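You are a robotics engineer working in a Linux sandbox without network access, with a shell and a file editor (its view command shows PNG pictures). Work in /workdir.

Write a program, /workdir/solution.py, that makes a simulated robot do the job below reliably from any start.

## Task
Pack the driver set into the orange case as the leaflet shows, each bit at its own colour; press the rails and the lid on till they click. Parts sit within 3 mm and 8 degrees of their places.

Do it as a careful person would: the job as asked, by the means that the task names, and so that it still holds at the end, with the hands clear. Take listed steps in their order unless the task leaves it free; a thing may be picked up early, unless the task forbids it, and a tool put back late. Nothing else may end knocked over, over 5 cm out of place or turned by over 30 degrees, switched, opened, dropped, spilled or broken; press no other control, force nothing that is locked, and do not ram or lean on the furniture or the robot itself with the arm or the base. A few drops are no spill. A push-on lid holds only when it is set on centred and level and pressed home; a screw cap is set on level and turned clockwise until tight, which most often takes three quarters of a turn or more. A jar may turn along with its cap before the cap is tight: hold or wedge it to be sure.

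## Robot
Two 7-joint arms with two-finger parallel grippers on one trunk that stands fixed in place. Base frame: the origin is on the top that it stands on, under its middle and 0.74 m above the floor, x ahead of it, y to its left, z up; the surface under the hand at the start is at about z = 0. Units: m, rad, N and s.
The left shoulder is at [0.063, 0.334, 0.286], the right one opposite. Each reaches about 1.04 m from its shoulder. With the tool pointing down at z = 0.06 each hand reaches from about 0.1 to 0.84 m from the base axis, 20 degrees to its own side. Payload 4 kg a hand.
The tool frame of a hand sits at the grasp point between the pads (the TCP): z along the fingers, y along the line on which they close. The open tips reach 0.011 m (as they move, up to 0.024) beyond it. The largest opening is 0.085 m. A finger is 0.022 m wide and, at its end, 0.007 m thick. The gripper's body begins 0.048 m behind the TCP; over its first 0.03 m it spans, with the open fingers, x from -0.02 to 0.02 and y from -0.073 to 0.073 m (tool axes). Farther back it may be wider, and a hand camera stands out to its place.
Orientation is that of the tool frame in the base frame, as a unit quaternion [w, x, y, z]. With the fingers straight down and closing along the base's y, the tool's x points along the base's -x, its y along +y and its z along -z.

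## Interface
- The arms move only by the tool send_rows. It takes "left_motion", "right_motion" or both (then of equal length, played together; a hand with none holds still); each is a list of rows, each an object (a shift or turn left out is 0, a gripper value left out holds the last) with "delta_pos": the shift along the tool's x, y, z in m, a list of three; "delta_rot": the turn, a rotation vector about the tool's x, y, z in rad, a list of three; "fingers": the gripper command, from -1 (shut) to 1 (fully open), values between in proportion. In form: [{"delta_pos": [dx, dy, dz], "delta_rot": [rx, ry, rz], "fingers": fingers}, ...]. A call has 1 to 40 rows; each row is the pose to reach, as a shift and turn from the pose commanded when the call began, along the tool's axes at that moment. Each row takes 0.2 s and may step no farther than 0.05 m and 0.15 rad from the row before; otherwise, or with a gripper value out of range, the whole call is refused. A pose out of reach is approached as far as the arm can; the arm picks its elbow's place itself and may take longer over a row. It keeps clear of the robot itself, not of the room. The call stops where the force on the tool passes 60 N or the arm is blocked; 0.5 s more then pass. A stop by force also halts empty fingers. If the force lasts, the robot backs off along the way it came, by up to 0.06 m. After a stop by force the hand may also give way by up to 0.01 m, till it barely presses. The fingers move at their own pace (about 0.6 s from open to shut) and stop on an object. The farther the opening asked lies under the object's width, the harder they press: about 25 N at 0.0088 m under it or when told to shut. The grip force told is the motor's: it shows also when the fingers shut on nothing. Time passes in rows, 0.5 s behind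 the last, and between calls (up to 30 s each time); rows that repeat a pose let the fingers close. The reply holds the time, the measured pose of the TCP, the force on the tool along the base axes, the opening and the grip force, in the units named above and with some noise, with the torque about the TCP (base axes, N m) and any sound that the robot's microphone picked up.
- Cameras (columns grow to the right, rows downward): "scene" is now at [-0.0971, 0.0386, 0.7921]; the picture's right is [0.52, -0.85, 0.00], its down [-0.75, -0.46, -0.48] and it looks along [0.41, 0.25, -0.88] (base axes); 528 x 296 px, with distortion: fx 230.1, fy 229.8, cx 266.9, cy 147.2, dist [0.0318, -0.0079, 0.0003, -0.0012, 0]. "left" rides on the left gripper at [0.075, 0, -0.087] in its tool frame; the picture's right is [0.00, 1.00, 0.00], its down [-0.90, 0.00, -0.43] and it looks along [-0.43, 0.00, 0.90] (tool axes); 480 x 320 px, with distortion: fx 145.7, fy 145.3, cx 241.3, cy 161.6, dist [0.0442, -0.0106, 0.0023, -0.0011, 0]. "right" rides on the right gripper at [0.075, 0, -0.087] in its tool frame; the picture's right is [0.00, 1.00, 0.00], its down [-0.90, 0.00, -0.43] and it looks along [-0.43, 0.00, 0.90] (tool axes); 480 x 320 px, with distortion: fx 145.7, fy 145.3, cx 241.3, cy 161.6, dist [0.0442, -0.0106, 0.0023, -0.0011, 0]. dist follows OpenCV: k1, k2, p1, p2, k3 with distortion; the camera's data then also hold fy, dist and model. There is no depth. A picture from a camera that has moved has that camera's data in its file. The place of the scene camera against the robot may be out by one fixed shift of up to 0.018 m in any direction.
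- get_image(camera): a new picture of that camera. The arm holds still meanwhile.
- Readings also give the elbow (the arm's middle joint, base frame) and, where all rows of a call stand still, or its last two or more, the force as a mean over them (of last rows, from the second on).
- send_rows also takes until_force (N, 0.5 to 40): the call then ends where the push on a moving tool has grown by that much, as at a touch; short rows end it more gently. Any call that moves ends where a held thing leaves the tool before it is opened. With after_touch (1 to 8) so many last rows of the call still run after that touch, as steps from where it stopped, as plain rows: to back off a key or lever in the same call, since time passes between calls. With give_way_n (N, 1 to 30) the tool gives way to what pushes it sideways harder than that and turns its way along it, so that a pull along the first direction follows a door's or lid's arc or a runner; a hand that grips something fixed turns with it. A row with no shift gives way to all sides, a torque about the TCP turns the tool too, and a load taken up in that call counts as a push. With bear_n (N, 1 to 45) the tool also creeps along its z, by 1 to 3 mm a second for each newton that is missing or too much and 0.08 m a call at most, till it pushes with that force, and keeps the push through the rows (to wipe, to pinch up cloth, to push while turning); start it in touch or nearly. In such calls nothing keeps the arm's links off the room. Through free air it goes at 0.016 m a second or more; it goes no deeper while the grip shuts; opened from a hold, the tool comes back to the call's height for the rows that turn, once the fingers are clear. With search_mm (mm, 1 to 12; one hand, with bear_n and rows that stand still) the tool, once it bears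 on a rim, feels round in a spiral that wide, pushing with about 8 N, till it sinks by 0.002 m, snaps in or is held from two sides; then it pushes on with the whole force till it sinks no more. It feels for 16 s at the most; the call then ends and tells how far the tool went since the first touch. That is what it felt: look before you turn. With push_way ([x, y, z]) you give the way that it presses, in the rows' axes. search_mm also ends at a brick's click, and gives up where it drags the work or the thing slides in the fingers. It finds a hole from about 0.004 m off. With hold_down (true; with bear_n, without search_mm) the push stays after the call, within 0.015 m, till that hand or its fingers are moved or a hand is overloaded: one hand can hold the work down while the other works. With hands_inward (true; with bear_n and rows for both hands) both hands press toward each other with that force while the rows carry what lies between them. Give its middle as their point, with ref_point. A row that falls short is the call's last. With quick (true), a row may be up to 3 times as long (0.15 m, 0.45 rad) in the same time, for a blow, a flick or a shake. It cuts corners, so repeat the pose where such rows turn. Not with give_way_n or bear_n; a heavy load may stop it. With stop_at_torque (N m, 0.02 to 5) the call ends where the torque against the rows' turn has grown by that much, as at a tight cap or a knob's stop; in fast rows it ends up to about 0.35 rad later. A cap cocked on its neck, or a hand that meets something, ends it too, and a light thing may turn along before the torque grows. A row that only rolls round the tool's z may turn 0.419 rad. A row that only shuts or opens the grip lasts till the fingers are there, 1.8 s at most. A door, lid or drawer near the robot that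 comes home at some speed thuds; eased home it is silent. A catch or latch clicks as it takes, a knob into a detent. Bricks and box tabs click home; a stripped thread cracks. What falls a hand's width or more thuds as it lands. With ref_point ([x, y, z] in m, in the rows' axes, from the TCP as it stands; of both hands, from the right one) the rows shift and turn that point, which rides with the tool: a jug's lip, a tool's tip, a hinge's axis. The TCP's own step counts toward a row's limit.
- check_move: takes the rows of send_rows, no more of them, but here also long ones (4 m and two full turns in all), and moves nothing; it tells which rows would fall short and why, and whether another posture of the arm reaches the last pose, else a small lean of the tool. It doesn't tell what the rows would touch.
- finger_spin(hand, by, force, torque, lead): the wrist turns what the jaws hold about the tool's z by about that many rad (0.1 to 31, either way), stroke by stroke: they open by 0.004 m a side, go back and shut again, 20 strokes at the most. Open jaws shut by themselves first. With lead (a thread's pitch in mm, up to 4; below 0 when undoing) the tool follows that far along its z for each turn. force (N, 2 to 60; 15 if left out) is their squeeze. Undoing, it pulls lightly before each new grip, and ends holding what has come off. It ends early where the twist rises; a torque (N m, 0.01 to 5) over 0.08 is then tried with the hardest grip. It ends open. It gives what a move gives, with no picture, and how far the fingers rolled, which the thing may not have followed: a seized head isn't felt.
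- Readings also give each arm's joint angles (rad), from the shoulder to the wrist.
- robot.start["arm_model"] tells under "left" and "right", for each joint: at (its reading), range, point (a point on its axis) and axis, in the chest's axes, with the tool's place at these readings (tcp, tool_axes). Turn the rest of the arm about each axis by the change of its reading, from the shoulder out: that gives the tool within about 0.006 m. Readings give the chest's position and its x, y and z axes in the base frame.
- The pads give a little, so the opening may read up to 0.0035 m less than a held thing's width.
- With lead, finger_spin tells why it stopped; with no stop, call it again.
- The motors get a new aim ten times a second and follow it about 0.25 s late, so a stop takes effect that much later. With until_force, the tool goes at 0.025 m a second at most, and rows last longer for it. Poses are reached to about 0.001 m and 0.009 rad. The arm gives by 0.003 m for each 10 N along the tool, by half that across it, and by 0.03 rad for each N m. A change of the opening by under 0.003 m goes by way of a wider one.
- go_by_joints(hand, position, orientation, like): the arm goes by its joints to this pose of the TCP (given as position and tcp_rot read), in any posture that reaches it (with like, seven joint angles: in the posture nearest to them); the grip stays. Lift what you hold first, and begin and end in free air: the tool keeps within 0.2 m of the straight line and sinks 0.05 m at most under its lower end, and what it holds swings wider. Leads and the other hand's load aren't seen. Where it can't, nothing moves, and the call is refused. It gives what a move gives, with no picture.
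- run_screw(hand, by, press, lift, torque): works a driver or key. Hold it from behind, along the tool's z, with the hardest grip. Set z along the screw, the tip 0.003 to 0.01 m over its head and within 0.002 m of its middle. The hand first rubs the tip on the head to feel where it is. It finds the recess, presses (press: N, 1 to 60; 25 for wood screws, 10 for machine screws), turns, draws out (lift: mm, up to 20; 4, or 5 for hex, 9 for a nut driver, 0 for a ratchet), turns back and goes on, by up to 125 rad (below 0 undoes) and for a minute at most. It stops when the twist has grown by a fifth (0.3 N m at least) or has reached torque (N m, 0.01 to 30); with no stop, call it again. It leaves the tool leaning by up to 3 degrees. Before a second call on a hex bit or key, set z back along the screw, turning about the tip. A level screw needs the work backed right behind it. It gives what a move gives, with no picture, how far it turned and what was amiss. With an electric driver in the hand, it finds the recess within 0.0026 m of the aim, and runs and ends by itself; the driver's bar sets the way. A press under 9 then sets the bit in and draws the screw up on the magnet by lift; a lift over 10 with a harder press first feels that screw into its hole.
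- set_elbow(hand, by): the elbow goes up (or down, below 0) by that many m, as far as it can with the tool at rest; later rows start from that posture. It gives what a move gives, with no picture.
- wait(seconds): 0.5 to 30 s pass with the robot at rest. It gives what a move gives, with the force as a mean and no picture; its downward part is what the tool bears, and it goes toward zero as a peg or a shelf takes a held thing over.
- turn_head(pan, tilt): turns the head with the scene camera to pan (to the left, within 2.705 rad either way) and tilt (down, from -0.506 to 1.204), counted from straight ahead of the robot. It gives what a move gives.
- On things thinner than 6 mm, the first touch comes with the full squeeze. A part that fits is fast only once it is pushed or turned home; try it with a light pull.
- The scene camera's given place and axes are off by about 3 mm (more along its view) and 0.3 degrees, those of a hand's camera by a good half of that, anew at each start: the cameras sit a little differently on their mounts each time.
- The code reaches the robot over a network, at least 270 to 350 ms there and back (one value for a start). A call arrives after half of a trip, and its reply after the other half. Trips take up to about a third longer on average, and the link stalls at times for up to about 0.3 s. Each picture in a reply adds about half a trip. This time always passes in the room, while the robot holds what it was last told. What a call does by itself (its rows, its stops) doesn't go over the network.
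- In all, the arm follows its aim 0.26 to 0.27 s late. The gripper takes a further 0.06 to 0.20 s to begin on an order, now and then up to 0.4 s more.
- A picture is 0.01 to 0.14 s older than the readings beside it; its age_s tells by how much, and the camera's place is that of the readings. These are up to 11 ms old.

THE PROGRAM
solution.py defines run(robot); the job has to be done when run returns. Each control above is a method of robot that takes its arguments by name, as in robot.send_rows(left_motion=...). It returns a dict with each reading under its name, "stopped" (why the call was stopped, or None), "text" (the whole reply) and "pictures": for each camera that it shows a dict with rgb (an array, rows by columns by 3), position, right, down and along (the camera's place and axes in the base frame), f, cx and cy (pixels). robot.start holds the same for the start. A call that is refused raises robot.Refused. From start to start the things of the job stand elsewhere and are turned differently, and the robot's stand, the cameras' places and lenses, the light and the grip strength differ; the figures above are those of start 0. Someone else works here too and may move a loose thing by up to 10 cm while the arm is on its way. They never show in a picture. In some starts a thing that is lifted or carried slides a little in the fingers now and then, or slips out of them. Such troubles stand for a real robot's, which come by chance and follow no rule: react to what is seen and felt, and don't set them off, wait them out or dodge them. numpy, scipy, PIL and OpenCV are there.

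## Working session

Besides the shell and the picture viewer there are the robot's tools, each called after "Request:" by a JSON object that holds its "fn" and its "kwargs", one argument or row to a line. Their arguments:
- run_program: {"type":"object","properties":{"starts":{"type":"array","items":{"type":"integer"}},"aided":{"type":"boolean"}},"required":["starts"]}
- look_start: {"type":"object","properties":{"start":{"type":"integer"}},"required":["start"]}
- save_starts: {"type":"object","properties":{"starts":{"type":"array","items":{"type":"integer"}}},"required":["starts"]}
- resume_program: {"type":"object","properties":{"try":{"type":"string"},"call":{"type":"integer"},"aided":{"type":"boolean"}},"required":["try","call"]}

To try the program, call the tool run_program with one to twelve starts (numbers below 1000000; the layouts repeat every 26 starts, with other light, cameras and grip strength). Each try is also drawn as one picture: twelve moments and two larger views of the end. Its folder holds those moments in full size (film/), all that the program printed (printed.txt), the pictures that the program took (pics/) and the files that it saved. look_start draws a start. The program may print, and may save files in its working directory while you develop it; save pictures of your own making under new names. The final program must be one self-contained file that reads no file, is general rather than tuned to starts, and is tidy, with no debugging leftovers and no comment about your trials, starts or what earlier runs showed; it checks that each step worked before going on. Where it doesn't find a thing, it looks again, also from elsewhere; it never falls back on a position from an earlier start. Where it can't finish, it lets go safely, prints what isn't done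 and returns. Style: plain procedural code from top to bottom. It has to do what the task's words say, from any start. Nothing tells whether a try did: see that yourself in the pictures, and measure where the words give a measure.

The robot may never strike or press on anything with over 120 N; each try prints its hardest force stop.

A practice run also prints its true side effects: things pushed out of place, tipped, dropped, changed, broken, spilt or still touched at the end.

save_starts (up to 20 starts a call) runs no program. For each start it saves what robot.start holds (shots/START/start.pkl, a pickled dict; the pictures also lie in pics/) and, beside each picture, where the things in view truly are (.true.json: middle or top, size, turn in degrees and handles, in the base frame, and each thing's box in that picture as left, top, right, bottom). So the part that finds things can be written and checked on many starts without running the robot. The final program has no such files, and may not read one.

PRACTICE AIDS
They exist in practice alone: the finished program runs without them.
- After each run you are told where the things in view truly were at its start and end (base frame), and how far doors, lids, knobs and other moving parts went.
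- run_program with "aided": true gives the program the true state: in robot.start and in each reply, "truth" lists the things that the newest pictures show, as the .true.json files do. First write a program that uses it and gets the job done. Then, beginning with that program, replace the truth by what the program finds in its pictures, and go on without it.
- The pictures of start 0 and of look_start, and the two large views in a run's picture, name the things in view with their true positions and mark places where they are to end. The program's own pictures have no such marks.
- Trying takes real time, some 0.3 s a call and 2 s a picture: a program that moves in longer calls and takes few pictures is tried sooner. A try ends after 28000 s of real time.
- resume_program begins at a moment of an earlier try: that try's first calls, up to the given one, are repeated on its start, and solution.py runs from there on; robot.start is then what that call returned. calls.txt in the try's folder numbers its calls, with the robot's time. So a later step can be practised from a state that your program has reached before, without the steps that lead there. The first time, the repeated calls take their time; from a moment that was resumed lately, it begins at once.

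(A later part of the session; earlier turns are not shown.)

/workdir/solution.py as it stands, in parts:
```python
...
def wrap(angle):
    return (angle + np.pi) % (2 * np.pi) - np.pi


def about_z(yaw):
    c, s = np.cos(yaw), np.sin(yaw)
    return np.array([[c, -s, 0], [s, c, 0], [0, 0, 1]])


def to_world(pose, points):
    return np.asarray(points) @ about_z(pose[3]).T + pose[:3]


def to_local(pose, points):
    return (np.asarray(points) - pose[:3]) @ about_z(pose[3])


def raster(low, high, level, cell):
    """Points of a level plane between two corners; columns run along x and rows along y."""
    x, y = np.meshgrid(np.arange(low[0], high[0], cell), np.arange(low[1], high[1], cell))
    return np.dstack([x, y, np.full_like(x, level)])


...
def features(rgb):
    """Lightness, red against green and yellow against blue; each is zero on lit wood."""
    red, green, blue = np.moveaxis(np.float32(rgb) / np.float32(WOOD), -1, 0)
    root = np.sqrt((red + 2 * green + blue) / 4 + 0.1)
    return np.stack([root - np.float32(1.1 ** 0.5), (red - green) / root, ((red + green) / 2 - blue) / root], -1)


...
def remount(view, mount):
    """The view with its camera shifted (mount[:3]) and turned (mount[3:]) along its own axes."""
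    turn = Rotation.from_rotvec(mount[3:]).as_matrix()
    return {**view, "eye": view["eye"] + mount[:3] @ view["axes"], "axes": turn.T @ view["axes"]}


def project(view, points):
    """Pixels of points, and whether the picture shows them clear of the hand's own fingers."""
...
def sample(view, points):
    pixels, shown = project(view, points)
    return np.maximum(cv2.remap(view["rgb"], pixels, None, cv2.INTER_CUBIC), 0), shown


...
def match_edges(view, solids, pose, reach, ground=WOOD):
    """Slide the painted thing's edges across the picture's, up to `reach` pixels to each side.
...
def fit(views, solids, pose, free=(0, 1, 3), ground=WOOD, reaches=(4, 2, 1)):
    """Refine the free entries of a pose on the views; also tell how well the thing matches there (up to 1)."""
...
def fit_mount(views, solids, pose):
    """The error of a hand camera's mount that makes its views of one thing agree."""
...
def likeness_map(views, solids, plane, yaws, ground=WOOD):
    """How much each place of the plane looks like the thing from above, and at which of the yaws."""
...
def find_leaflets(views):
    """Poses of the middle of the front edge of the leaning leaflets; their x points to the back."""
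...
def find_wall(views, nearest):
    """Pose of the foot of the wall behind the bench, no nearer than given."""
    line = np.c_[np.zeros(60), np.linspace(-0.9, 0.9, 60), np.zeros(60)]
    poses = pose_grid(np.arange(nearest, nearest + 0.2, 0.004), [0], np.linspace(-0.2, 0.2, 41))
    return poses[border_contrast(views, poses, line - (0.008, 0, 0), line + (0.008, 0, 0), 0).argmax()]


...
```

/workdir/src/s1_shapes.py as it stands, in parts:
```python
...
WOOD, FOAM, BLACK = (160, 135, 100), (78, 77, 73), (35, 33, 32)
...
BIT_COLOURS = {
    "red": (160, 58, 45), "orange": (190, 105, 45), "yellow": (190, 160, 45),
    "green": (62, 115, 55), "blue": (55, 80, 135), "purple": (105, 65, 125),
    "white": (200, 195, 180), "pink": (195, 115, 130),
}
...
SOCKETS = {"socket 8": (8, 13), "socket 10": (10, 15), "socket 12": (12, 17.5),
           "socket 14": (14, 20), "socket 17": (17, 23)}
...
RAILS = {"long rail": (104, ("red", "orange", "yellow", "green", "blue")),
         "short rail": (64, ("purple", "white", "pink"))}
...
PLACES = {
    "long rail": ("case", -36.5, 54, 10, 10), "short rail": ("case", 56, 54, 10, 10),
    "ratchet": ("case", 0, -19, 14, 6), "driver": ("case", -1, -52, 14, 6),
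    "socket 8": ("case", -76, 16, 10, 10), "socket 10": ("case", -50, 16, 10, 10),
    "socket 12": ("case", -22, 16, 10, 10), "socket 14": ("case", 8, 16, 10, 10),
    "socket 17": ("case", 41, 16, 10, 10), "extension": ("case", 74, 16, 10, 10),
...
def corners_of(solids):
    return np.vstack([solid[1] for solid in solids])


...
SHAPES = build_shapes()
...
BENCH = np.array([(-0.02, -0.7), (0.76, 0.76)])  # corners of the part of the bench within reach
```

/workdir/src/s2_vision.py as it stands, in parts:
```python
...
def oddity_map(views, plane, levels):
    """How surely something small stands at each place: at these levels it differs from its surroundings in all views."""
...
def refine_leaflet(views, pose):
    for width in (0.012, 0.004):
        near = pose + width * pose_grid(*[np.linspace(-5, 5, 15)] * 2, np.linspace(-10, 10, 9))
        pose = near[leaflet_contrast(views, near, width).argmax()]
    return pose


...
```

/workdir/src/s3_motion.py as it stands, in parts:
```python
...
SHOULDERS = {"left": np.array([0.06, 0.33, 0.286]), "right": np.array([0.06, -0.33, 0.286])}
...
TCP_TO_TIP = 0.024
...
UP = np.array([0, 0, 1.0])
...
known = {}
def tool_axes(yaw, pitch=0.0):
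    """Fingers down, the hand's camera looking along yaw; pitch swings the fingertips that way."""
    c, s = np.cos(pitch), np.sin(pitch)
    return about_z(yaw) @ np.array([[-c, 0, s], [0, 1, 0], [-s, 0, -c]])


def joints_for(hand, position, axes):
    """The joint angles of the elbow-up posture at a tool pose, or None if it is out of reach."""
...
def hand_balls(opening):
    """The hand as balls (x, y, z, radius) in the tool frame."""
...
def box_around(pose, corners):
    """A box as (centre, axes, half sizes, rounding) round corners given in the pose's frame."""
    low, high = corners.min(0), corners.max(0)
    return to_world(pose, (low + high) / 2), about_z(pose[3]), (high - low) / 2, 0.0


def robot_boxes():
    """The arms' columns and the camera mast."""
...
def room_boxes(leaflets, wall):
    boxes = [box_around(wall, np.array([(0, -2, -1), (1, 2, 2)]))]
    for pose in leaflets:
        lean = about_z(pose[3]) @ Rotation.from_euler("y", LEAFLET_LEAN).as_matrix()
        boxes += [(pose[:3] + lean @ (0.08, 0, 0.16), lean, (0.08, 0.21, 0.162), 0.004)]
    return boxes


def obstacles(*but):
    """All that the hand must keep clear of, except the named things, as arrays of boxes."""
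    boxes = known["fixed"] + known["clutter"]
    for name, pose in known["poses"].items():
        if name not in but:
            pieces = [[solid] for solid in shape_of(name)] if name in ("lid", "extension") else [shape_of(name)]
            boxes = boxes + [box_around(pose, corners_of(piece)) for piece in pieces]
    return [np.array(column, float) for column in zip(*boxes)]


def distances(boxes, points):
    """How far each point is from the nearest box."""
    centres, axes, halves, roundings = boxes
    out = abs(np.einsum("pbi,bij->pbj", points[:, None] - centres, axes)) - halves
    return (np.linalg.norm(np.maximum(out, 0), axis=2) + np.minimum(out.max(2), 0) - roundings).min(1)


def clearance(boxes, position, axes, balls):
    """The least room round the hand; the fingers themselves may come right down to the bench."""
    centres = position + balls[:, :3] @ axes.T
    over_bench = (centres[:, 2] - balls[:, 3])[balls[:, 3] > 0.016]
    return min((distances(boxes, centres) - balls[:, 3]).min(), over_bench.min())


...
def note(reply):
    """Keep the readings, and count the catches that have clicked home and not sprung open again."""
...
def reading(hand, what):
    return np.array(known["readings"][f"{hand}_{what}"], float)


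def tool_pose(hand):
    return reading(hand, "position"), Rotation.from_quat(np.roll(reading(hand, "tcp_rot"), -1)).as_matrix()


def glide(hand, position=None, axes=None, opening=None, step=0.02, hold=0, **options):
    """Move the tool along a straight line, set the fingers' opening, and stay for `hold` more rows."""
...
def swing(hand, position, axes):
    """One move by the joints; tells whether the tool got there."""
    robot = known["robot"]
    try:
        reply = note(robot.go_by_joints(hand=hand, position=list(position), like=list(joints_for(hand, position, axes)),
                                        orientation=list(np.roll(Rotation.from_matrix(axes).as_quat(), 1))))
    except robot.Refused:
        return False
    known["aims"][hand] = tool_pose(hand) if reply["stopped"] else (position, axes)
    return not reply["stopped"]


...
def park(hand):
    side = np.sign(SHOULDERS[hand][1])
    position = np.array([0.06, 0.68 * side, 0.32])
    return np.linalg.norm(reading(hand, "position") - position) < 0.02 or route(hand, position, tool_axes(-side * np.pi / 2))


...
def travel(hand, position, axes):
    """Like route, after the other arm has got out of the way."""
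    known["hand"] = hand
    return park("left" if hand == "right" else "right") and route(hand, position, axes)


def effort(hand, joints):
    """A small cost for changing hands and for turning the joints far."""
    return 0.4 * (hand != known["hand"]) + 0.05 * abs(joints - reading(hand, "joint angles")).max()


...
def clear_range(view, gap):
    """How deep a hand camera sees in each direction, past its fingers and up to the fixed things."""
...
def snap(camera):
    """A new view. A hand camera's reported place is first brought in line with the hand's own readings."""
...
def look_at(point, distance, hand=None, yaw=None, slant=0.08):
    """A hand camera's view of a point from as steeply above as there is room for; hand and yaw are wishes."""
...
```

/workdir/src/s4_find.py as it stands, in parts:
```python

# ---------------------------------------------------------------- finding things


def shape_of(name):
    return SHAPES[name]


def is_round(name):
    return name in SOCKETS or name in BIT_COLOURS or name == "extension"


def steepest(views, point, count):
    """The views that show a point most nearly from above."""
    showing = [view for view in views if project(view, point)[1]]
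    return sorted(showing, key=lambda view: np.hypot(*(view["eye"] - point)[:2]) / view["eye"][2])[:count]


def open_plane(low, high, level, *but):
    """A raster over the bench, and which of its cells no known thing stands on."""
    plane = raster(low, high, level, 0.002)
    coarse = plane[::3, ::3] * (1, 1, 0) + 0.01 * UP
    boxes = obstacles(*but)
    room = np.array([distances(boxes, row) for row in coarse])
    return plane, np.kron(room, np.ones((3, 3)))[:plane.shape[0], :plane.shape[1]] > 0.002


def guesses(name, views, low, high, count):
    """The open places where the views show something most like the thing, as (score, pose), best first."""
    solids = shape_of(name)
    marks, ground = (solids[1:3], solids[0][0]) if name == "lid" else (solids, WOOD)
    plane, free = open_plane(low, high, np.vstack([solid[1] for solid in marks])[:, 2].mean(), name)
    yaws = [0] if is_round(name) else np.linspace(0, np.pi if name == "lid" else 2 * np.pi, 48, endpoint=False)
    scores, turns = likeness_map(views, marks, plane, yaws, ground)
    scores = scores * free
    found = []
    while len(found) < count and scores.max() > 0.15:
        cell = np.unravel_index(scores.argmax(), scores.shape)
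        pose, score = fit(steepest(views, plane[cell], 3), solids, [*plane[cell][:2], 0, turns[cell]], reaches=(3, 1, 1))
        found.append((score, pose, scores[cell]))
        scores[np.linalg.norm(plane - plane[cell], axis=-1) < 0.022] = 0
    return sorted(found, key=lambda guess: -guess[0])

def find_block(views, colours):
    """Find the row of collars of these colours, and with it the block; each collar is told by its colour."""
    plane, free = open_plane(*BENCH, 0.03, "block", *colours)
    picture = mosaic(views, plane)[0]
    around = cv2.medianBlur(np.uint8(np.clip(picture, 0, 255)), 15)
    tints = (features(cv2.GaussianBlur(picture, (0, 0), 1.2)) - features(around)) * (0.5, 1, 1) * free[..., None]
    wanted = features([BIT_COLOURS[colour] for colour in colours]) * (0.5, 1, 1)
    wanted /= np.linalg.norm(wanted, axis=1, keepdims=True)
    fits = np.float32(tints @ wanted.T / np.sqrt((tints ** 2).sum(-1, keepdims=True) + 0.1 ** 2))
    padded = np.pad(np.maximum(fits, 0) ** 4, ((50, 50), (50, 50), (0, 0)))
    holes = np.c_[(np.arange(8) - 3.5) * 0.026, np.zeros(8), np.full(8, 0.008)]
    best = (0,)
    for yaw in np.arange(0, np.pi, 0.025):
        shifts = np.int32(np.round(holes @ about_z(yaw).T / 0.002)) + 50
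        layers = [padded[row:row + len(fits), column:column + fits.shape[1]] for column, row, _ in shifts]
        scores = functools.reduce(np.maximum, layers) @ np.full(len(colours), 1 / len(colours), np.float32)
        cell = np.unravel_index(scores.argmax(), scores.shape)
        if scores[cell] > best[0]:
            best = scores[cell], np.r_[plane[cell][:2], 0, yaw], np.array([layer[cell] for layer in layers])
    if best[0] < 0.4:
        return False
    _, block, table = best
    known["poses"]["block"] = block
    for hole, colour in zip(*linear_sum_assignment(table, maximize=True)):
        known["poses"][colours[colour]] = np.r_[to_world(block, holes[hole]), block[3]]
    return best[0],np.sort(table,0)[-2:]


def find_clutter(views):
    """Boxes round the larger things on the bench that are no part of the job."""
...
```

```bash
cd /workdir && python - <<'E'
s=open('src/s4_find.py').read()
blk=s[s.index('def find_block('):]
blk=blk.replace('''        return False
    _, block''','''        return
    _, block''').replace('''    return best[0],np.sort(table,0)[-2:]
''','').replace('''        known["poses"][colours[colour]] = np.r_[to_world(block, holes[hole]), block[3]]
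''','''        remember(colours[colour], np.r_[to_world(block, holes[hole]), block[3]])
''').replace('''    known["poses"]["block"] = block
''','''    remember("block", block)
''')
open('src/s4_find.py','w').write('''

# ---------------------------------------------------------------- finding things

# The ways a part may rest, as turns from upright. A tipped rail stands on its square end.
RESTS = {"upright": (0, 0, 0), "tipped": (0, -np.pi / 2, 0), "inverted": (0, np.pi, 0),
         "on its left": (-np.pi / 2, 0, 0), "on its right": (np.pi / 2, 0, 0)}
# The match that a close look must reach for a thing to count as seen.
LEAST_MATCH = {"case": 0.5, "lid": 0.33, "ratchet": 0.55, "driver": 0.5, "extension": 0.55, **dict.fromkeys(RAILS, 0.4),
               **dict.fromkeys(SOCKETS, 0.5), **dict.fromkeys(BIT_COLOURS, 0.25)}


def is_round(name):
    return name in SOCKETS or name in BIT_COLOURS or name == "extension"


@functools.cache
def rest_frame(name, rest):
    """The shift and the axes that take the upright shape to this way of resting."""
    axes = Rotation.from_rotvec(RESTS[rest]).as_matrix()
    corners = corners_of(SHAPES[name]) @ axes.T
    middle = (corners.min(0) + corners.max(0)) / 2
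    return -np.r_[middle[:2], corners[:, 2].min()] * (rest != "upright"), axes


def shape_of(name, rest=None):
    shift, axes = rest_frame(name, rest or known["rests"][name])
    return [(colour, *[c @ axes.T + shift for c in corners]) for colour, *corners in SHAPES[name]]


def place_of(name, case):
    """The pose of a part that is packed into a case at that pose."""
    holder, x, y, z, _ = PLACES[name]
    base = case if holder == "case" else place_of(holder, case)
    return np.r_[to_world(base, np.array([x, y, z]) / 1000), base[3]]


def case_with(parts):
    return SHAPES["case"] + [(colour, corners + place_of(name, np.zeros(4))[:3])
                             for name in parts for colour, corners in SHAPES[name]]


def remember(name, pose, rest="upright"):
    known["poses"][name], known["rests"][name] = pose, rest
    if name == "case":
        for part in known["packed"]:
            remember(part, place_of(part, pose))


def survey(low, high):
    """Views from above that cover the bench between two corners."""
    xs, ys = (np.linspace(a, b, 1 + round((b - a) / 0.19)) for a, b in zip(low, high))
    points = np.array([(x, y, 0) for row, y in enumerate(ys) for x in xs[::1 if row % 2 else -1]])
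    views = [look_at(point, 0.28) for point in points[distances(stacked(known["fixed"]), points) > 0]]
    return [view for view in views if view]


def close_look(name, pose):
    return look_at(pose[:3] + 0.07 * UP, 0.21) if name in ("lid", "case") else look_at(pose[:3] + 0.025 * UP, 0.165)


def steepest(views, point, count):
    """The views that show a point most nearly from above."""
    showing = [view for view in views if project(view, point)[1]]
    return sorted(showing, key=lambda view: np.hypot(*(view["eye"] - point)[:2]) / view["eye"][2])[:count]


def open_plane(low, high, level, *but):
    """A raster over the bench, and which of its cells no known thing stands on."""
    plane = raster(low, high, level, 0.002)
    coarse = plane[::3, ::3] * (1, 1, 0) + 0.01 * UP
    boxes = stacked(known["fixed"] + thing_boxes(*but))
    room = np.array([distances(boxes, row) for row in coarse])
    return plane, np.kron(room, np.ones((3, 3)))[:plane.shape[0], :plane.shape[1]] > 0.002


def guesses(name, views, low, high, count):
    """The open places where the views show something most like the upright thing, as (score, pose), best first."""
    solids = case_with(known["packed"]) if name == "case" else SHAPES[name]
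    marks, ground = (solids[1:3], solids[0][0]) if name == "lid" else (solids, WOOD)
    plane, free = open_plane(low, high, corners_of(marks)[:, 2].mean(), name, *known["packed"])
    yaws = [0] if is_round(name) else np.linspace(0, np.pi if name == "lid" else 2 * np.pi, 48, endpoint=False)
    scores, turns = likeness_map(views, marks, plane, yaws, ground)
    scores = scores * free
    found = []
    while len(found) < count and scores.max() > 0.15:
        cell = np.unravel_index(scores.argmax(), scores.shape)
        near, pose = steepest(views, plane[cell], 3), np.r_[plane[cell][:2], 0, turns[cell]]
        if near:
            pose, score = fit(near, solids, pose, reaches=(3, 1, 1))
            found.append((score, pose))
        scores[np.linalg.norm(plane - plane[cell], axis=-1) < 0.022] = 0
    return sorted(found, key=lambda guess: -guess[0])


def oddities(views, low, high, levels, count):
    """Poses of the open places where something small stands out most, best first."""
    plane, free = open_plane(low, high, 0)
    scores = oddity_map(views, plane, levels) * cv2.erode(np.uint8(free), np.ones((5, 5)))
    found = []
    while len(found) < count and scores.max() > 0.6:
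        spot = plane[np.unravel_index(scores.argmax(), scores.shape)]
        found.append(np.r_[spot, 0])
        scores[np.linalg.norm(plane - spot, axis=-1) < 0.025] = 0
    return found


def shaft_contrast(view, pose):
    """How clearly a shaft shows in front of the driver's handle."""
    strip = to_world(pose, raster((0.026, -0.008), (0.058, 0.0085), 0.011, 0.001))
    return abs(np.median(np.diff(features(sample(view, strip)[0]), axis=0), axis=1)).sum()


def measure(name, view, pose, rest="upright"):
    """The thing's pose in a close view, and by how much its match there exceeds the least one asked."""
    solids = case_with(known["packed"]) if name == "case" else shape_of(name, rest)
    pose, score = fit([view], solids, pose, (0, 1) if is_round(name) and rest == "upright" else (0, 1, 3))
    if name == "driver":
        reverse = np.r_[to_world(pose, (-0.042, 0, 0)), pose[3] + np.pi]
        if shaft_contrast(view, reverse) > shaft_contrast(view, pose):
            pose, score = fit([view], solids, reverse)
    return pose, score - LEAST_MATCH[name]


def inspect(name):
    """Look closely at a thing where it was last seen; tells whether it is still there."""
    view = close_look(name, known["poses"][name])
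    if view is None:
        return False
    pose, margin = measure(name, view, known["poses"][name], known["rests"][name])
    if margin > 0:
        remember(name, pose, known["rests"][name])
    return margin > 0


def find_upright(names, views, low, high):
    """Find one thing, or several sockets, by close looks at the places that the views make likeliest."""
    ranked = sorted((guess for name in names for guess in guesses(name, views, low, high, 4 + len(names))),
                    key=lambda guess: -guess[0])
    spots = [pose for score, pose in ranked if score > 0.5 * LEAST_MATCH[names[0]]]
    if is_round(names[0]):
        odd = oddities(views, low, high, (0.008, 0.028, 0.05), 10)
        spots = spots + odd if names[0] in SOCKETS else odd + spots
    table, visited = [], []
    for spot in spots:
        if len(table) < len(names) and all(np.hypot(*(spot - other)[:2]) > 0.015 for other in visited):
            visited.append(spot)
            view = close_look(names[0], spot)
            row = [measure(name, view, spot) for name in names if view]
            if any(margin > 0 for _, margin in row):
                table.append(row)
    if table:
        for row, column in zip(*linear_sum_assignment([[-margin for _, margin in row] for row in table])):
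            remember(names[column], table[row][column][0])


'''+blk)
def sub(f,a,b):
    s=open(f).read(); assert s.count(a)==1,(f,a,s.count(a)); open(f,'w').write(s.replace(a,b))
f='src/s3_motion.py'
s=open(f).read()
a=s.index('def obstacles('); b=s.index('def distances(')
s=s[:a]+'''def thing_boxes(*but):
    """Boxes round the things of the job, except the named ones."""
    boxes = []
    for name, pose in known["poses"].items():
        if name not in but:
            pieces = [[solid] for solid in shape_of(name)] if name in ("lid", "extension") else [shape_of(name)]
            boxes += [box_around(pose, corners_of(piece)) for piece in pieces]
    return boxes


def stacked(boxes):
    return [np.array(column, float) for column in zip(*boxes)]


def obstacles(*but):
    return stacked(known["fixed"] + known["clutter"] + thing_boxes(*but))


'''+s[b:]
open(f,'w').write(s)
open('src/s4_find.py','a').write('''

def calibrate(hand, surveyed):
    """Find how the hand's camera sits on its mount, from views of the case from all sides."""
    case = known["poses"]["case"]
    views = [remount(view, known["mounts"][hand]) for view in steepest(surveyed, case[:3], 3) if view["camera"] == hand]
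    for quarter, distance in enumerate((0.17, 0.26, 0.17, 0.26)):
        aside = to_world(case, (0.06 * (quarter % 2), 0, 0.02))
        views.append(look_at(aside, distance, hand, case[3] + quarter * np.pi / 2, slant=0.15))
    views = [view for view in views if view and view["camera"] == hand]
    if len(views) < 3:
        return False
    mount, case = fit_mount(views, SHAPES["case"], case)
    if min(match_edges(remount(view, mount), SHAPES["case"], case, 1)["alike"].mean() for view in views) < 0.4:
        return False
    known["mounts"][hand] = known["mounts"][hand] + mount
    remember("case", case)
    return True


def map_room(views, leaflets):
    known["fixed"] = robot_boxes() + room_boxes(leaflets, find_wall(views, max([0.45] + [x for x, *_ in leaflets]) + 0.17))


def explore():
    """Map the room, calibrate the hands' cameras and find the things; tells whether the work can begin."""
    robot, views = known["robot"], []
    for hand in SHOULDERS:
        glide(hand, np.r_[reading(hand, "position")[:2], 0.38], opening=0.03, step=0.04)
    for hand in SHOULDERS:
        park(hand)
    for pan in (-0.3, 0.3):
        note(robot.turn_head(pan=pan, tilt=1.0))
        views.append(snap("scene"))
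    leaflets = find_leaflets(views)
    map_room(views, leaflets)
    for _ in range(3):
        known["clutter"] = [box_around(np.zeros(4), np.c_[BENCH, (0, TALLEST)])]
        views = survey(*SURVEYED)
        for name in ("case", "lid"):
            for _, pose in guesses(name, views, *BENCH, 4)[:1]:
                remember(name, pose)
        known["clutter"] = find_clutter(views)
        if "case" in known["poses"] and calibrate("left", views) and calibrate("right", views):
            break
    else:
        return False
    known["fixed"] = robot_boxes()
    views = [remount({**view, "range": clear_range(view, 0.03)}, known["mounts"][view["camera"]]) for view in views]
    map_room(views, [refine_leaflet(views, pose) for pose in leaflets])
    views = [{**view, "range": clear_range(view, 0.03)} for view in views]
    for name in ("lid", *RAILS, "ratchet", "driver"):
        for _, pose in guesses(name, views, *BENCH, 4)[:1]:
            remember(name, pose)
    find_block(views, list(BIT_COLOURS))
    known["clutter"] = find_clutter(views)
    find_upright(list(SOCKETS), views, *BENCH)
    find_upright(["extension"], views, *BENCH)
    known["clutter"] = find_clutter(views)
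    return True


def locate(name):
    """Make sure where a thing is: where it was last seen, else round there, else anywhere on the bench."""
    if name in known["poses"] and inspect(name):
        return True
    last = known["poses"].pop(name, None)
    areas = [SURVEYED] if last is None else [np.clip(last[:2] + [[-0.09], [0.09]], *SURVEYED), SURVEYED]
    for low, high in areas:
        views = survey(low, high)
        low, high = np.clip([low - 0.2, high + 0.2], *BENCH)
        if views and name in BIT_COLOURS:
            find_block(views, [colour for colour in BIT_COLOURS if colour not in known["packed"]])
            if name in known["poses"] and not inspect(name):
                del known["poses"][name]
        elif views:
            find_upright([name], views, low, high)
        if name in known["poses"]:
            return True
    return False
''')
open('src/s1_shapes.py','a').write('''SURVEYED = np.array([(0.15, -0.45), (0.57, 0.65)])  # corners of the camera's places that show all of it
TALLEST = 0.145  # height to keep above where the bench has not been seen yet
''')
open('src/s5_plan.py','w').write('''

# ---------------------------------------------------------------- planning a grip

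# part: (its width in the fingers, height of the fingertips over its foot, places along it to hold it, best first)
GRIPS = {"long rail": (0.02, 0.0115, (0, -0.02, 0.02, -0.036, 0.036)), "short rail": (0.02, 0.0115, (0, -0.016, 0.016)),
         "ratchet": (0.0135, 0.006, (0, 0.02, -0.02, 0.04)), "driver": (0.025, 0.007, (-0.012, -0.03, 0.005, -0.045)),
         "extension": (0.013, 0.013, (0,)), "lid": (0.016, 0.074, (0,)),
         **{name: (outer / 1000, 0.012, (0,)) for name, (_, outer) in SOCKETS.items()},
         **dict.fromkeys(BIT_COLOURS, (0.012, 0.014, (0,)))}
PITCHES = (0, 0.15, -0.15, 0.3, -0.3, 0.45, -0.45, 0.6, -0.6, 0.78, -0.78, 0.96, -0.96)
OPEN_TO_PICK, OPEN_TO_LEAVE = 0.012, 0.006  # how much wider than the part


def compose(outer, inner):
    """Frames are (position, axes)."""
    return outer[0] + outer[1] @ inner[0], outer[1] @ inner[1]


def invert(frame):
    return -frame[0] @ frame[1], frame[1].T


def part_frame(name, pose, rest):
    return compose((pose[:3], about_z(pose[3])), rest_frame(name, rest))


def grip_frame(name, rest, along, yaw, pitch):
    """The tool in the part's own frame: as deep over the part as the fingertips' lowest corner allows."""
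    resting, axes = rest_frame(name, rest), tool_axes(yaw, pitch)
    spot = (resting[0] + resting[1] @ (along, 0, GRIPS[name][1] + 0.008)) * (1, 0, 1)
    corner, middle = np.array([0.011 * np.sign(pitch), 0, TCP_TO_TIP]), np.array([0, 0, TCP_TO_TIP - 0.008])
    share = min(1, min(0.008, spot[2] - 0.0015) / (axes[2] @ (middle - corner)))
    return compose(invert(resting), (spot - axes @ (corner + share * (middle - corner)), axes))


def load_balls(name, grip):
    """Points that fill a held part, as balls in the tool frame."""
    corners = corners_of(SHAPES[name])
    lines = [np.linspace(low, high, 2 + int((high - low) / 0.03)) for low, high in zip(corners.min(0), corners.max(0))]
    points = (np.array(list(itertools.product(*lines))) - grip[0]) @ grip[1]
    return np.c_[points, np.zeros(len(points))]


def turns_of(pose, count):
    return [pose + (0, 0, 0, 2 * np.pi * step / count) for step in range(count)]


def station(name, hand, grip, pose, rest, boxes, spare):
    """How the hand holds a part at that pose and hovers above it, and at what cost; None if it cannot."""
    position, axes = compose(part_frame(name, pose, rest), grip)
    joints = joints_for(hand, position, axes) if axes[2, 2] < -0.5 and abs(axes[2, 1]) < 0.01 else None
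    if joints is None:
        return None
    balls = hand_balls(GRIPS[name][0] + spare)
    room, loaded, hovers = clearance(boxes, position, axes, balls), np.vstack([balls, load_balls(name, grip)]), []
    for lift in (0.04, 0.06, 0.08, 0.1):
        hover = position + lift * UP
        if room < 0 or joints_for(hand, hover, axes) is None or clearance(boxes, hover, axes, balls) < 0:
            break
        hovers.append((min(clearance(boxes, hover, axes, loaded), 0.024) - 0.05 * lift, lift))
    if not hovers or max(hovers)[0] < 0:
        return None
    failures = sum(hand == arm and np.linalg.norm(position - point) < 0.03 and np.trace(axes.T @ frame) > 2.8
                   for arm, point, frame in known["failures"])
    cost = 2 * np.arccos(min(-axes[2, 2], 1)) + 60 * max(0.015 - min(room, max(hovers)[0]), 0) + failures
    return {"pose": pose, "rest": rest, "position": position, "axes": axes, "joints": joints,
            "hover": position + max(hovers)[1] * UP, "cost": cost}


def plan_move(name, goals, goal_rest, alongs):
    """The cheapest hand and grip that take a part to one of the goals, as (hand, grip, source, target), or None."""
    pose, rest, boxes = known["poses"][name], known["rests"][name], obstacles(name)
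    poses = turns_of(pose, 24 if is_round(name) and rest != "tipped" else 1)
    best, least = None, np.inf
    for pitch, along, hand, yaw in itertools.product(PITCHES, alongs, SHOULDERS, (0, np.pi)):
        off_centre = 25 * abs(along - alongs[0])
        if off_centre + 2 * abs(pitch) < least:
            grip = grip_frame(name, rest, along, yaw, pitch)
            sources = list(filter(None, (station(name, hand, grip, p, rest, boxes, OPEN_TO_PICK) for p in poses)))
            targets = filter(None, (station(name, hand, grip, p, goal_rest, boxes, OPEN_TO_LEAVE) for p in goals if sources))
            for source, target in itertools.product(sources, targets):
                cost = off_centre + source["cost"] + target["cost"] + effort(hand, source["joints"])
                cost += 0.05 * abs(source["joints"] - target["joints"]).max()
                if cost < least:
                    best, least = (hand, grip, source, target), cost
    return best


def plan_packing(name):
    """A plan that takes a part straight to its place, or None."""
    place = place_of(name, known["poses"]["case"])
    plan = plan_move(name, turns_of(place, 2 if is_round(name) or name == "lid" else 1), "upright", GRIPS[name][2][:1])
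    return plan if plan and plan[3]["axes"][2, 2] < -np.cos(0.35) else None


def plan_staging(name):
    """A plan that sets a part down in a free place, a quarter turn nearer to upright if it has fallen over."""
    spots = raster((0.24, -0.3), (0.52, 0.5), 0.01, 0.02).reshape(-1, 3)
    size = np.linalg.norm(corners_of(SHAPES[name])[:, :2], axis=1).max()
    room = np.minimum(distances(obstacles(name), spots) - size, 0.06)
    merit = room - 0.03 * np.linalg.norm(spots - (0.35, 0, 0), axis=1)
    goals = []
    while len(goals) < 48 and merit.max() > -0.02:
        spot = spots[merit.argmax()]
        goals += turns_of(np.r_[spot[:2], 0, 0], 12)
        merit[np.linalg.norm(spots - spot, axis=1) < 0.1] = -1
    rest = "upright" if known["rests"][name] in ("upright", "tipped") else "tipped"
    return plan_move(name, goals, rest, GRIPS[name][2])
''')
open('src/s6_job.py','w').write('''

# ---------------------------------------------------------------- handling a part

SEATED = 0.0025  # a part that gets this near to the floor of its pocket is in


def holds(hand):
    """Whether the part is still in the fingers; if not, it is to be sought below the hand."""
    name = known["held"]
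    if name and reading(hand, "gripper_width") < 0.004:
        print(f"The {name} has slipped out of the fingers.")
        remember(name, np.r_[reading(hand, "position")[:2], 0, 0])
        known.update(held=None, load=np.zeros((0, 4)))
        known["fallen"].add(name)
    return known["held"] is not None


def let_go(hand, stop, opening):
    glide(hand, opening=opening)
    known.update(held=None, load=np.zeros((0, 4)))
    glide(hand, np.r_[known["aims"][hand][0][:2], stop["hover"][2]], step=0.01)


def give_up_on(hand, stop):
    known["failures"].append((hand, stop["position"], stop["axes"]))


def sort_out_socket(name, width):
    """The socket in the fingers has another one's width, so the two were mixed up."""
    for other in SOCKETS:
        if abs(width - GRIPS[other][0]) < 0.001 and other not in known["packed"]:
            there = known["poses"].get(other), known["rests"].get(other)
            remember(other, known["poses"].pop(name), known["rests"][name])
            if there[0] is not None:
                remember(name, *there)


def pick(name, hand, grip, source):
    """Take a part up; gives the tool's frame in the part as it came about, or None."""
    width, pose, rest = GRIPS[name][0], source["pose"], source["rest"]
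    if not travel(hand, source["hover"], source["axes"]):
        return give_up_on(hand, source)
    glide(hand, opening=width + OPEN_TO_PICK)
    seen, margin = measure(name, snap(hand), pose, rest)
    if margin < -0.4 * LEAST_MATCH[name] or np.linalg.norm((seen - pose)[:2]) > 0.005:
        return give_up_on(hand, source)
    glide(hand, source["position"], step=0.005, until_force=4)
    if np.linalg.norm(reading(hand, "position") - source["position"]) > 0.003:
        glide(hand, source["hover"])
        return give_up_on(hand, source)
    glide(hand, opening=0)
    felt = reading(hand, "gripper_width")
    if abs(felt - width) > (0.001 if name in SOCKETS else 0.0035):
        let_go(hand, source, width + OPEN_TO_PICK)
        if name in SOCKETS:
            sort_out_socket(name, felt)
        return None
    miss = (reading(hand, "position") - source["position"]) @ source["axes"]
    grip = compose(grip, (miss * (1, 0, 1), np.eye(3)))
    known.update(held=name, load=load_balls(name, grip))
    glide(hand, source["hover"], step=0.01)
    return grip


def lower(hand, position, axes=None):
    """Go down until something is touched, at most to just under the position; gives the height reached."""
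    glide(hand, position - 0.003 * UP, axes, step=0.002, until_force=3)
    return reading(hand, "position")[2]


def feel_into_pocket(name, hand, seat, axes):
    """Lower the held part into its pocket, trying all round if it meets the rim.

    A part that has slid down in the fingers also stops early; a touch on the rim beside the pocket tells which it is.
    """
    depth, floor = PLACES[name][4] / 1000, seat[2]
    level = lower(hand, seat)
    inward = -np.sign(PLACES[name][2] or 1) * about_z(known["poses"]["case"][3])[:, 1]
    beside = max(0.005, 0.3 * GRIPS[name][0]) * inward
    around = [about_z(turn * np.pi / 3 + 300 * radius) @ (radius, 0, 0) for radius in (0.0015, 0.003) for turn in range(6)]
    for shift in [beside, np.zeros(3), *around]:
        if level < floor + SEATED or not holds(hand):
            break
        clear = (level if shift is beside else floor) + depth + 0.004
        glide(hand, np.r_[known["aims"][hand][0][:2], clear], step=0.005)
        glide(hand, np.r_[(seat + shift)[:2], clear + 0.002])
        level = lower(hand, seat + shift)
        if shift is beside:
            floor = max(floor, level - depth)
    return holds(hand) and level < floor + SEATED


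def press_home(name, hand):
    """Press harder and harder until every catch that should hold by now has clicked."""
    wanted = sum(part in RAILS or part == "lid" for part in known["packed"] + [name])
    for force in (22, 30, 38, 45) if name == "lid" else (7, 11, 16):
        if known["clicks"] < wanted:
            glide(hand, hold=6, bear_n=force, push_way=list(-known["aims"][hand][1][2]))
    return known["clicks"] >= wanted


def track_case(view):
    """Follow the small shifts of the case; tells whether it is still about where it was."""
    pose, margin = measure("case", view, known["poses"]["case"])
    if margin > -0.15:
        remember("case", pose)
    return margin > -0.15


def insert(name, hand, grip, target):
    """Put the held part, which hovers over its place, into the case; tells whether it is in."""
    turn = target["pose"][3] - known["poses"]["case"][3]
    if not track_case(snap(hand)):
        return False
    seat, axes = compose(part_frame(name, place_of(name, known["poses"]["case"]) + (0, 0, 0, turn), "upright"), grip)
    glide(hand, np.r_[seat[:2], target["hover"][2] - 0.005], axes)
    done = feel_into_pocket(name, hand, seat, axes)
    if done and (name in RAILS or name in BIT_COLOURS or name == "lid"):
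        done = press_home(name, hand) or name in BIT_COLOURS
    if done:
        let_go(hand, target, GRIPS[name][0] + OPEN_TO_LEAVE)
        known["packed"].append(name)
        remember("case", known["poses"]["case"])
    else:
        glide(hand, np.r_[seat[:2], target["hover"][2]], step=0.01)
    return done


def set_down(name, hand, grip, stop):
    """Stand the held part, which hovers over a free place, on what is under it."""
    lower(hand, *compose(part_frame(name, stop["pose"], stop["rest"]), grip))
    if holds(hand):
        remember(name, stop["pose"], stop["rest"])
    let_go(hand, stop, GRIPS[name][0] + OPEN_TO_PICK)


def carry(hand, stop):
    arrived = holds(hand) and travel(hand, stop["hover"], stop["axes"])
    return holds(hand) and arrived


def try_packing(name):
    """One try at a part: into its place if it can be held for that, else to a spot where it can."""
    direct = plan_packing(name)
    plan = direct or plan_staging(name)
    if not plan:
        return False
    hand, grip, source, target = plan
    grip = pick(name, hand, grip, source)
    if grip and carry(hand, target):
        (insert if direct else set_down)(name, hand, grip, target)
    if holds(hand):
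        give_up_on(hand, target)
        if carry(hand, source):
            set_down(name, hand, grip, source)
        locate("case")
    if reading(hand, "gripper_width") < 0.004:
        glide(hand, opening=0.03)
    return not holds(hand)


def pack(name):
    for _ in range(8):
        if not locate(name) or not try_packing(name):
            break
        if name in known["packed"]:
            track_case(snap(known["hand"]))
            return True
    return False


def run(robot):
    known.update(robot=robot, readings=dict(robot.start), hand="left", held=None, load=np.zeros((0, 4)),
                 fixed=robot_boxes(), clutter=[], poses={}, rests={}, packed=[], fallen=set(), failures=[], clicks=0,
                 mounts={hand: np.zeros(6) for hand in SHOULDERS}, biases={hand: [] for hand in SHOULDERS})
    known["aims"] = {hand: tool_pose(hand) for hand in SHOULDERS}
    if explore():
        for name in PLACES:
            if name == "lid":
                inspect("case")
            if not known["held"]:
                pack(name)
    for hand in SHOULDERS:
        park(hand)
    left = [name for name in PLACES if name not in known["packed"]]
    print("Not done: " + ", ".join(left) + "." if left else "The set is packed and the lid is on.")
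''')
E
cat > harness.py <<'E'

# ======== dev harness
import pickle as _pk, time as _tm, traceback as _tb, sys as _sys, copy as _cp
_LOG=[]; _T={}; _TAG=['']; _STATES={}
_NM={'orange driver case':'case','eight millimetre socket':'socket 8','ten millimetre socket':'socket 10','twelve millimetre socket':'socket 12','fourteen millimetre socket':'socket 14','seventeen millimetre socket':'socket 17','extension bar':'extension','teal bit driver':'driver','long bit rail':'long rail','short bit rail':'short rail','clear case lid':'lid','long beech block':'block'}
def _nm(n): return _NM.get(n,n.replace(' collar bit',''))
def _tp(t): return np.array([*t['centre'][:2],t['foot_top_z'][0],np.radians(t['yaw'])])
def _stack(): return '>'.join(f.name for f in _tb.extract_stack()[:-2] if f.name[0] not in '_<' and f.filename==_stack.__code__.co_filename and f.name not in('run','pack','try_packing','route','swing','snap','close_look'))
def _state(): return _cp.deepcopy({k:v for k,v in known.items() if k not in('robot','readings','biases')}|{'readings':{k:v for k,v in known['readings'].items() if k not in('pictures','truth','text')}})
class _Spy:
    def __init__(s,r):
        s.r=r; s.start=r.start; s.Refused=r.Refused; s.n=0; s.aided='truth' in r.start; s.last=None
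        for t in r.start.get('truth',[]): _T[_nm(t['name'])]=t
    def __getattr__(s,k):
        def _call(**kw):
            if s.aided and k=='get_image' and kw['camera']!='scene' and s.last!=kw['camera']:
                if s.last is None: s.r.turn_head(pan=0,tilt=-0.5); s.r.get_image(camera='scene'); s.r.turn_head(pan=0.4,tilt=1.0); s.n+=3
                s.r.get_image(camera='left' if kw['camera']=='right' else 'right'); s.n+=1; s.last=kw['camera']
            try: r=getattr(s.r,k)(**kw)
            except s.Refused as e:
                print('#',_stack(),'REFUSED',k,str(e)[:200],np.round(kw.get('position',0),3)); raise
            s.n+=1
            if k=='get_image':
                s.truth={_nm(t['name']):t for t in r.pop('truth',[])}; _T.update(s.truth); s.pic=dict(r['pictures'][kw['camera']])
            elif k!='check_move':
                r.pop('truth',None); h=kw.get('hand') or ('left' if 'left_motion' in kw else 'right')
                ex=[l.replace('the force on the tool changed by as much as was asked','touch').split('; the commanded')[0][:140] for l in r['text'].split('\n') if l and not l.startswith(('clock','left_','right_','chest','head','left joints','right joints'))]
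                print('#',s.n,_stack(),h[0],r['clock'],r[h+'_position'],r[h+'_ft_force'],r[h+'_gripper_width'],' | '.join(ex))
            return r
        return _call
def _wrap(name,after):
    f=globals()[name]
    def _g(*a,**k):
        r=f(*a,**k); after(r,*a,**k); return r
    globals()[name]=_g
def _snap(v,camera):
    s=known['robot']; p=s.pic; p.update({k:v[k] for k in('eye','axes')},tag=_TAG[0],stack=_stack(),hand=camera,truth=s.truth,call=s.n,state=_state()); _LOG.append(p); v['truth']=s.truth; v['no']=len(_LOG)-1
    print('#',s.n,_stack(),'pic',len(_LOG)-1)
def _measure(r,name,view,pose,rest='upright'):
    t=view['truth'].get(name); e=''
    if t: d=r[0]-_tp(t); e='err %.1f %.1f %.1f %.1f tilt %d'%(*(1000*d[:3]),np.degrees(wrap(d[3]))*(not is_round(name)),t['tilt'])
    print('M',_stack(),'|',name,'|',rest,'pic',view['no'],'score %.2f shift %.1f'%(r[1]+LEAST_MATCH[name],1000*np.hypot(*(r[0]-pose)[:2])),e)
def _plan(r,name):
    print('PLAN',name,r and (r[0],'pitch',[round(float(np.arcsin(-s['axes'][2,0])),2) for s in r[2:]],'cost',[round(float(s['cost']),2) for s in r[2:]],'lift',[round(float((s['hover']-s['position'])[2]),2) for s in r[2:]],r[2]['pose'],r[3]['pose'],r[2]['rest'],r[3]['rest']))
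def _result(name):
    t=_T.get(name); c=_T.get('case')
    if not(t and c): return ''
    d=to_local(place_of(name,_tp(c)),_tp(t)[:3])*1000
    return '%.1f %.1f %.1f yaw %d tilt %d'%(*d,(not is_round(name))*((t['yaw']-c['yaw']+90)%360-90),t['tilt'])
def _pack(r,name): print('PACK',name,'|',r,_result(name),'clicks',known['clicks'],'t',known['readings']['clock'],'call',known['robot'].n)
_wrap('snap',_snap); _wrap('measure',_measure); _wrap('plan_packing',_plan); _wrap('plan_staging',_plan); _wrap('pack',_pack)
_wrap('calibrate',lambda r,h,v: print('CAL',h,r,known['mounts'][h]*1000))
_wrap('explore',lambda r: print('EXPLORED',r,'missing',set(SHAPES)-set(known['poses']),'off',{n:round(1000*float(np.hypot(*(p-_tp(_T[n]))[:2]))) for n,p in known['poses'].items() if n in _T and np.hypot(*(p-_tp(_T[n]))[:2])>0.004},'clutter',[np.r_[b[0][:2],2*b[2]].round(2).tolist() for b in known['clutter']]))
_run=run
def run(robot):
    np.set_printoptions(precision=4,suppress=True,linewidth=200); t=_tm.time(); c=_tm.process_time()
    try: _run(_Spy(robot))
    except Exception: _tb.print_exc(file=_sys.stdout)
    finally:
        _pk.dump(_LOG,open('out.pkl','wb')); print('FINAL',{n:_result(n) for n in PLACES}); print('real',round(_tm.time()-t),'cpu',round(_tm.process_time()-c)); print(' '*3000)
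E
cat src/s*.py harness.py > solution.py; python -c "import solution"; python --version; python -m pyflakes solution.py 2>&1 | head; df -h /workdir | tail -1; du -sh runs
```

```text
Python 3.13.15
python3.13: No module named pyflakes
/dev/vda        252G  2.5G   79G   4% /
1.1G	runs
```

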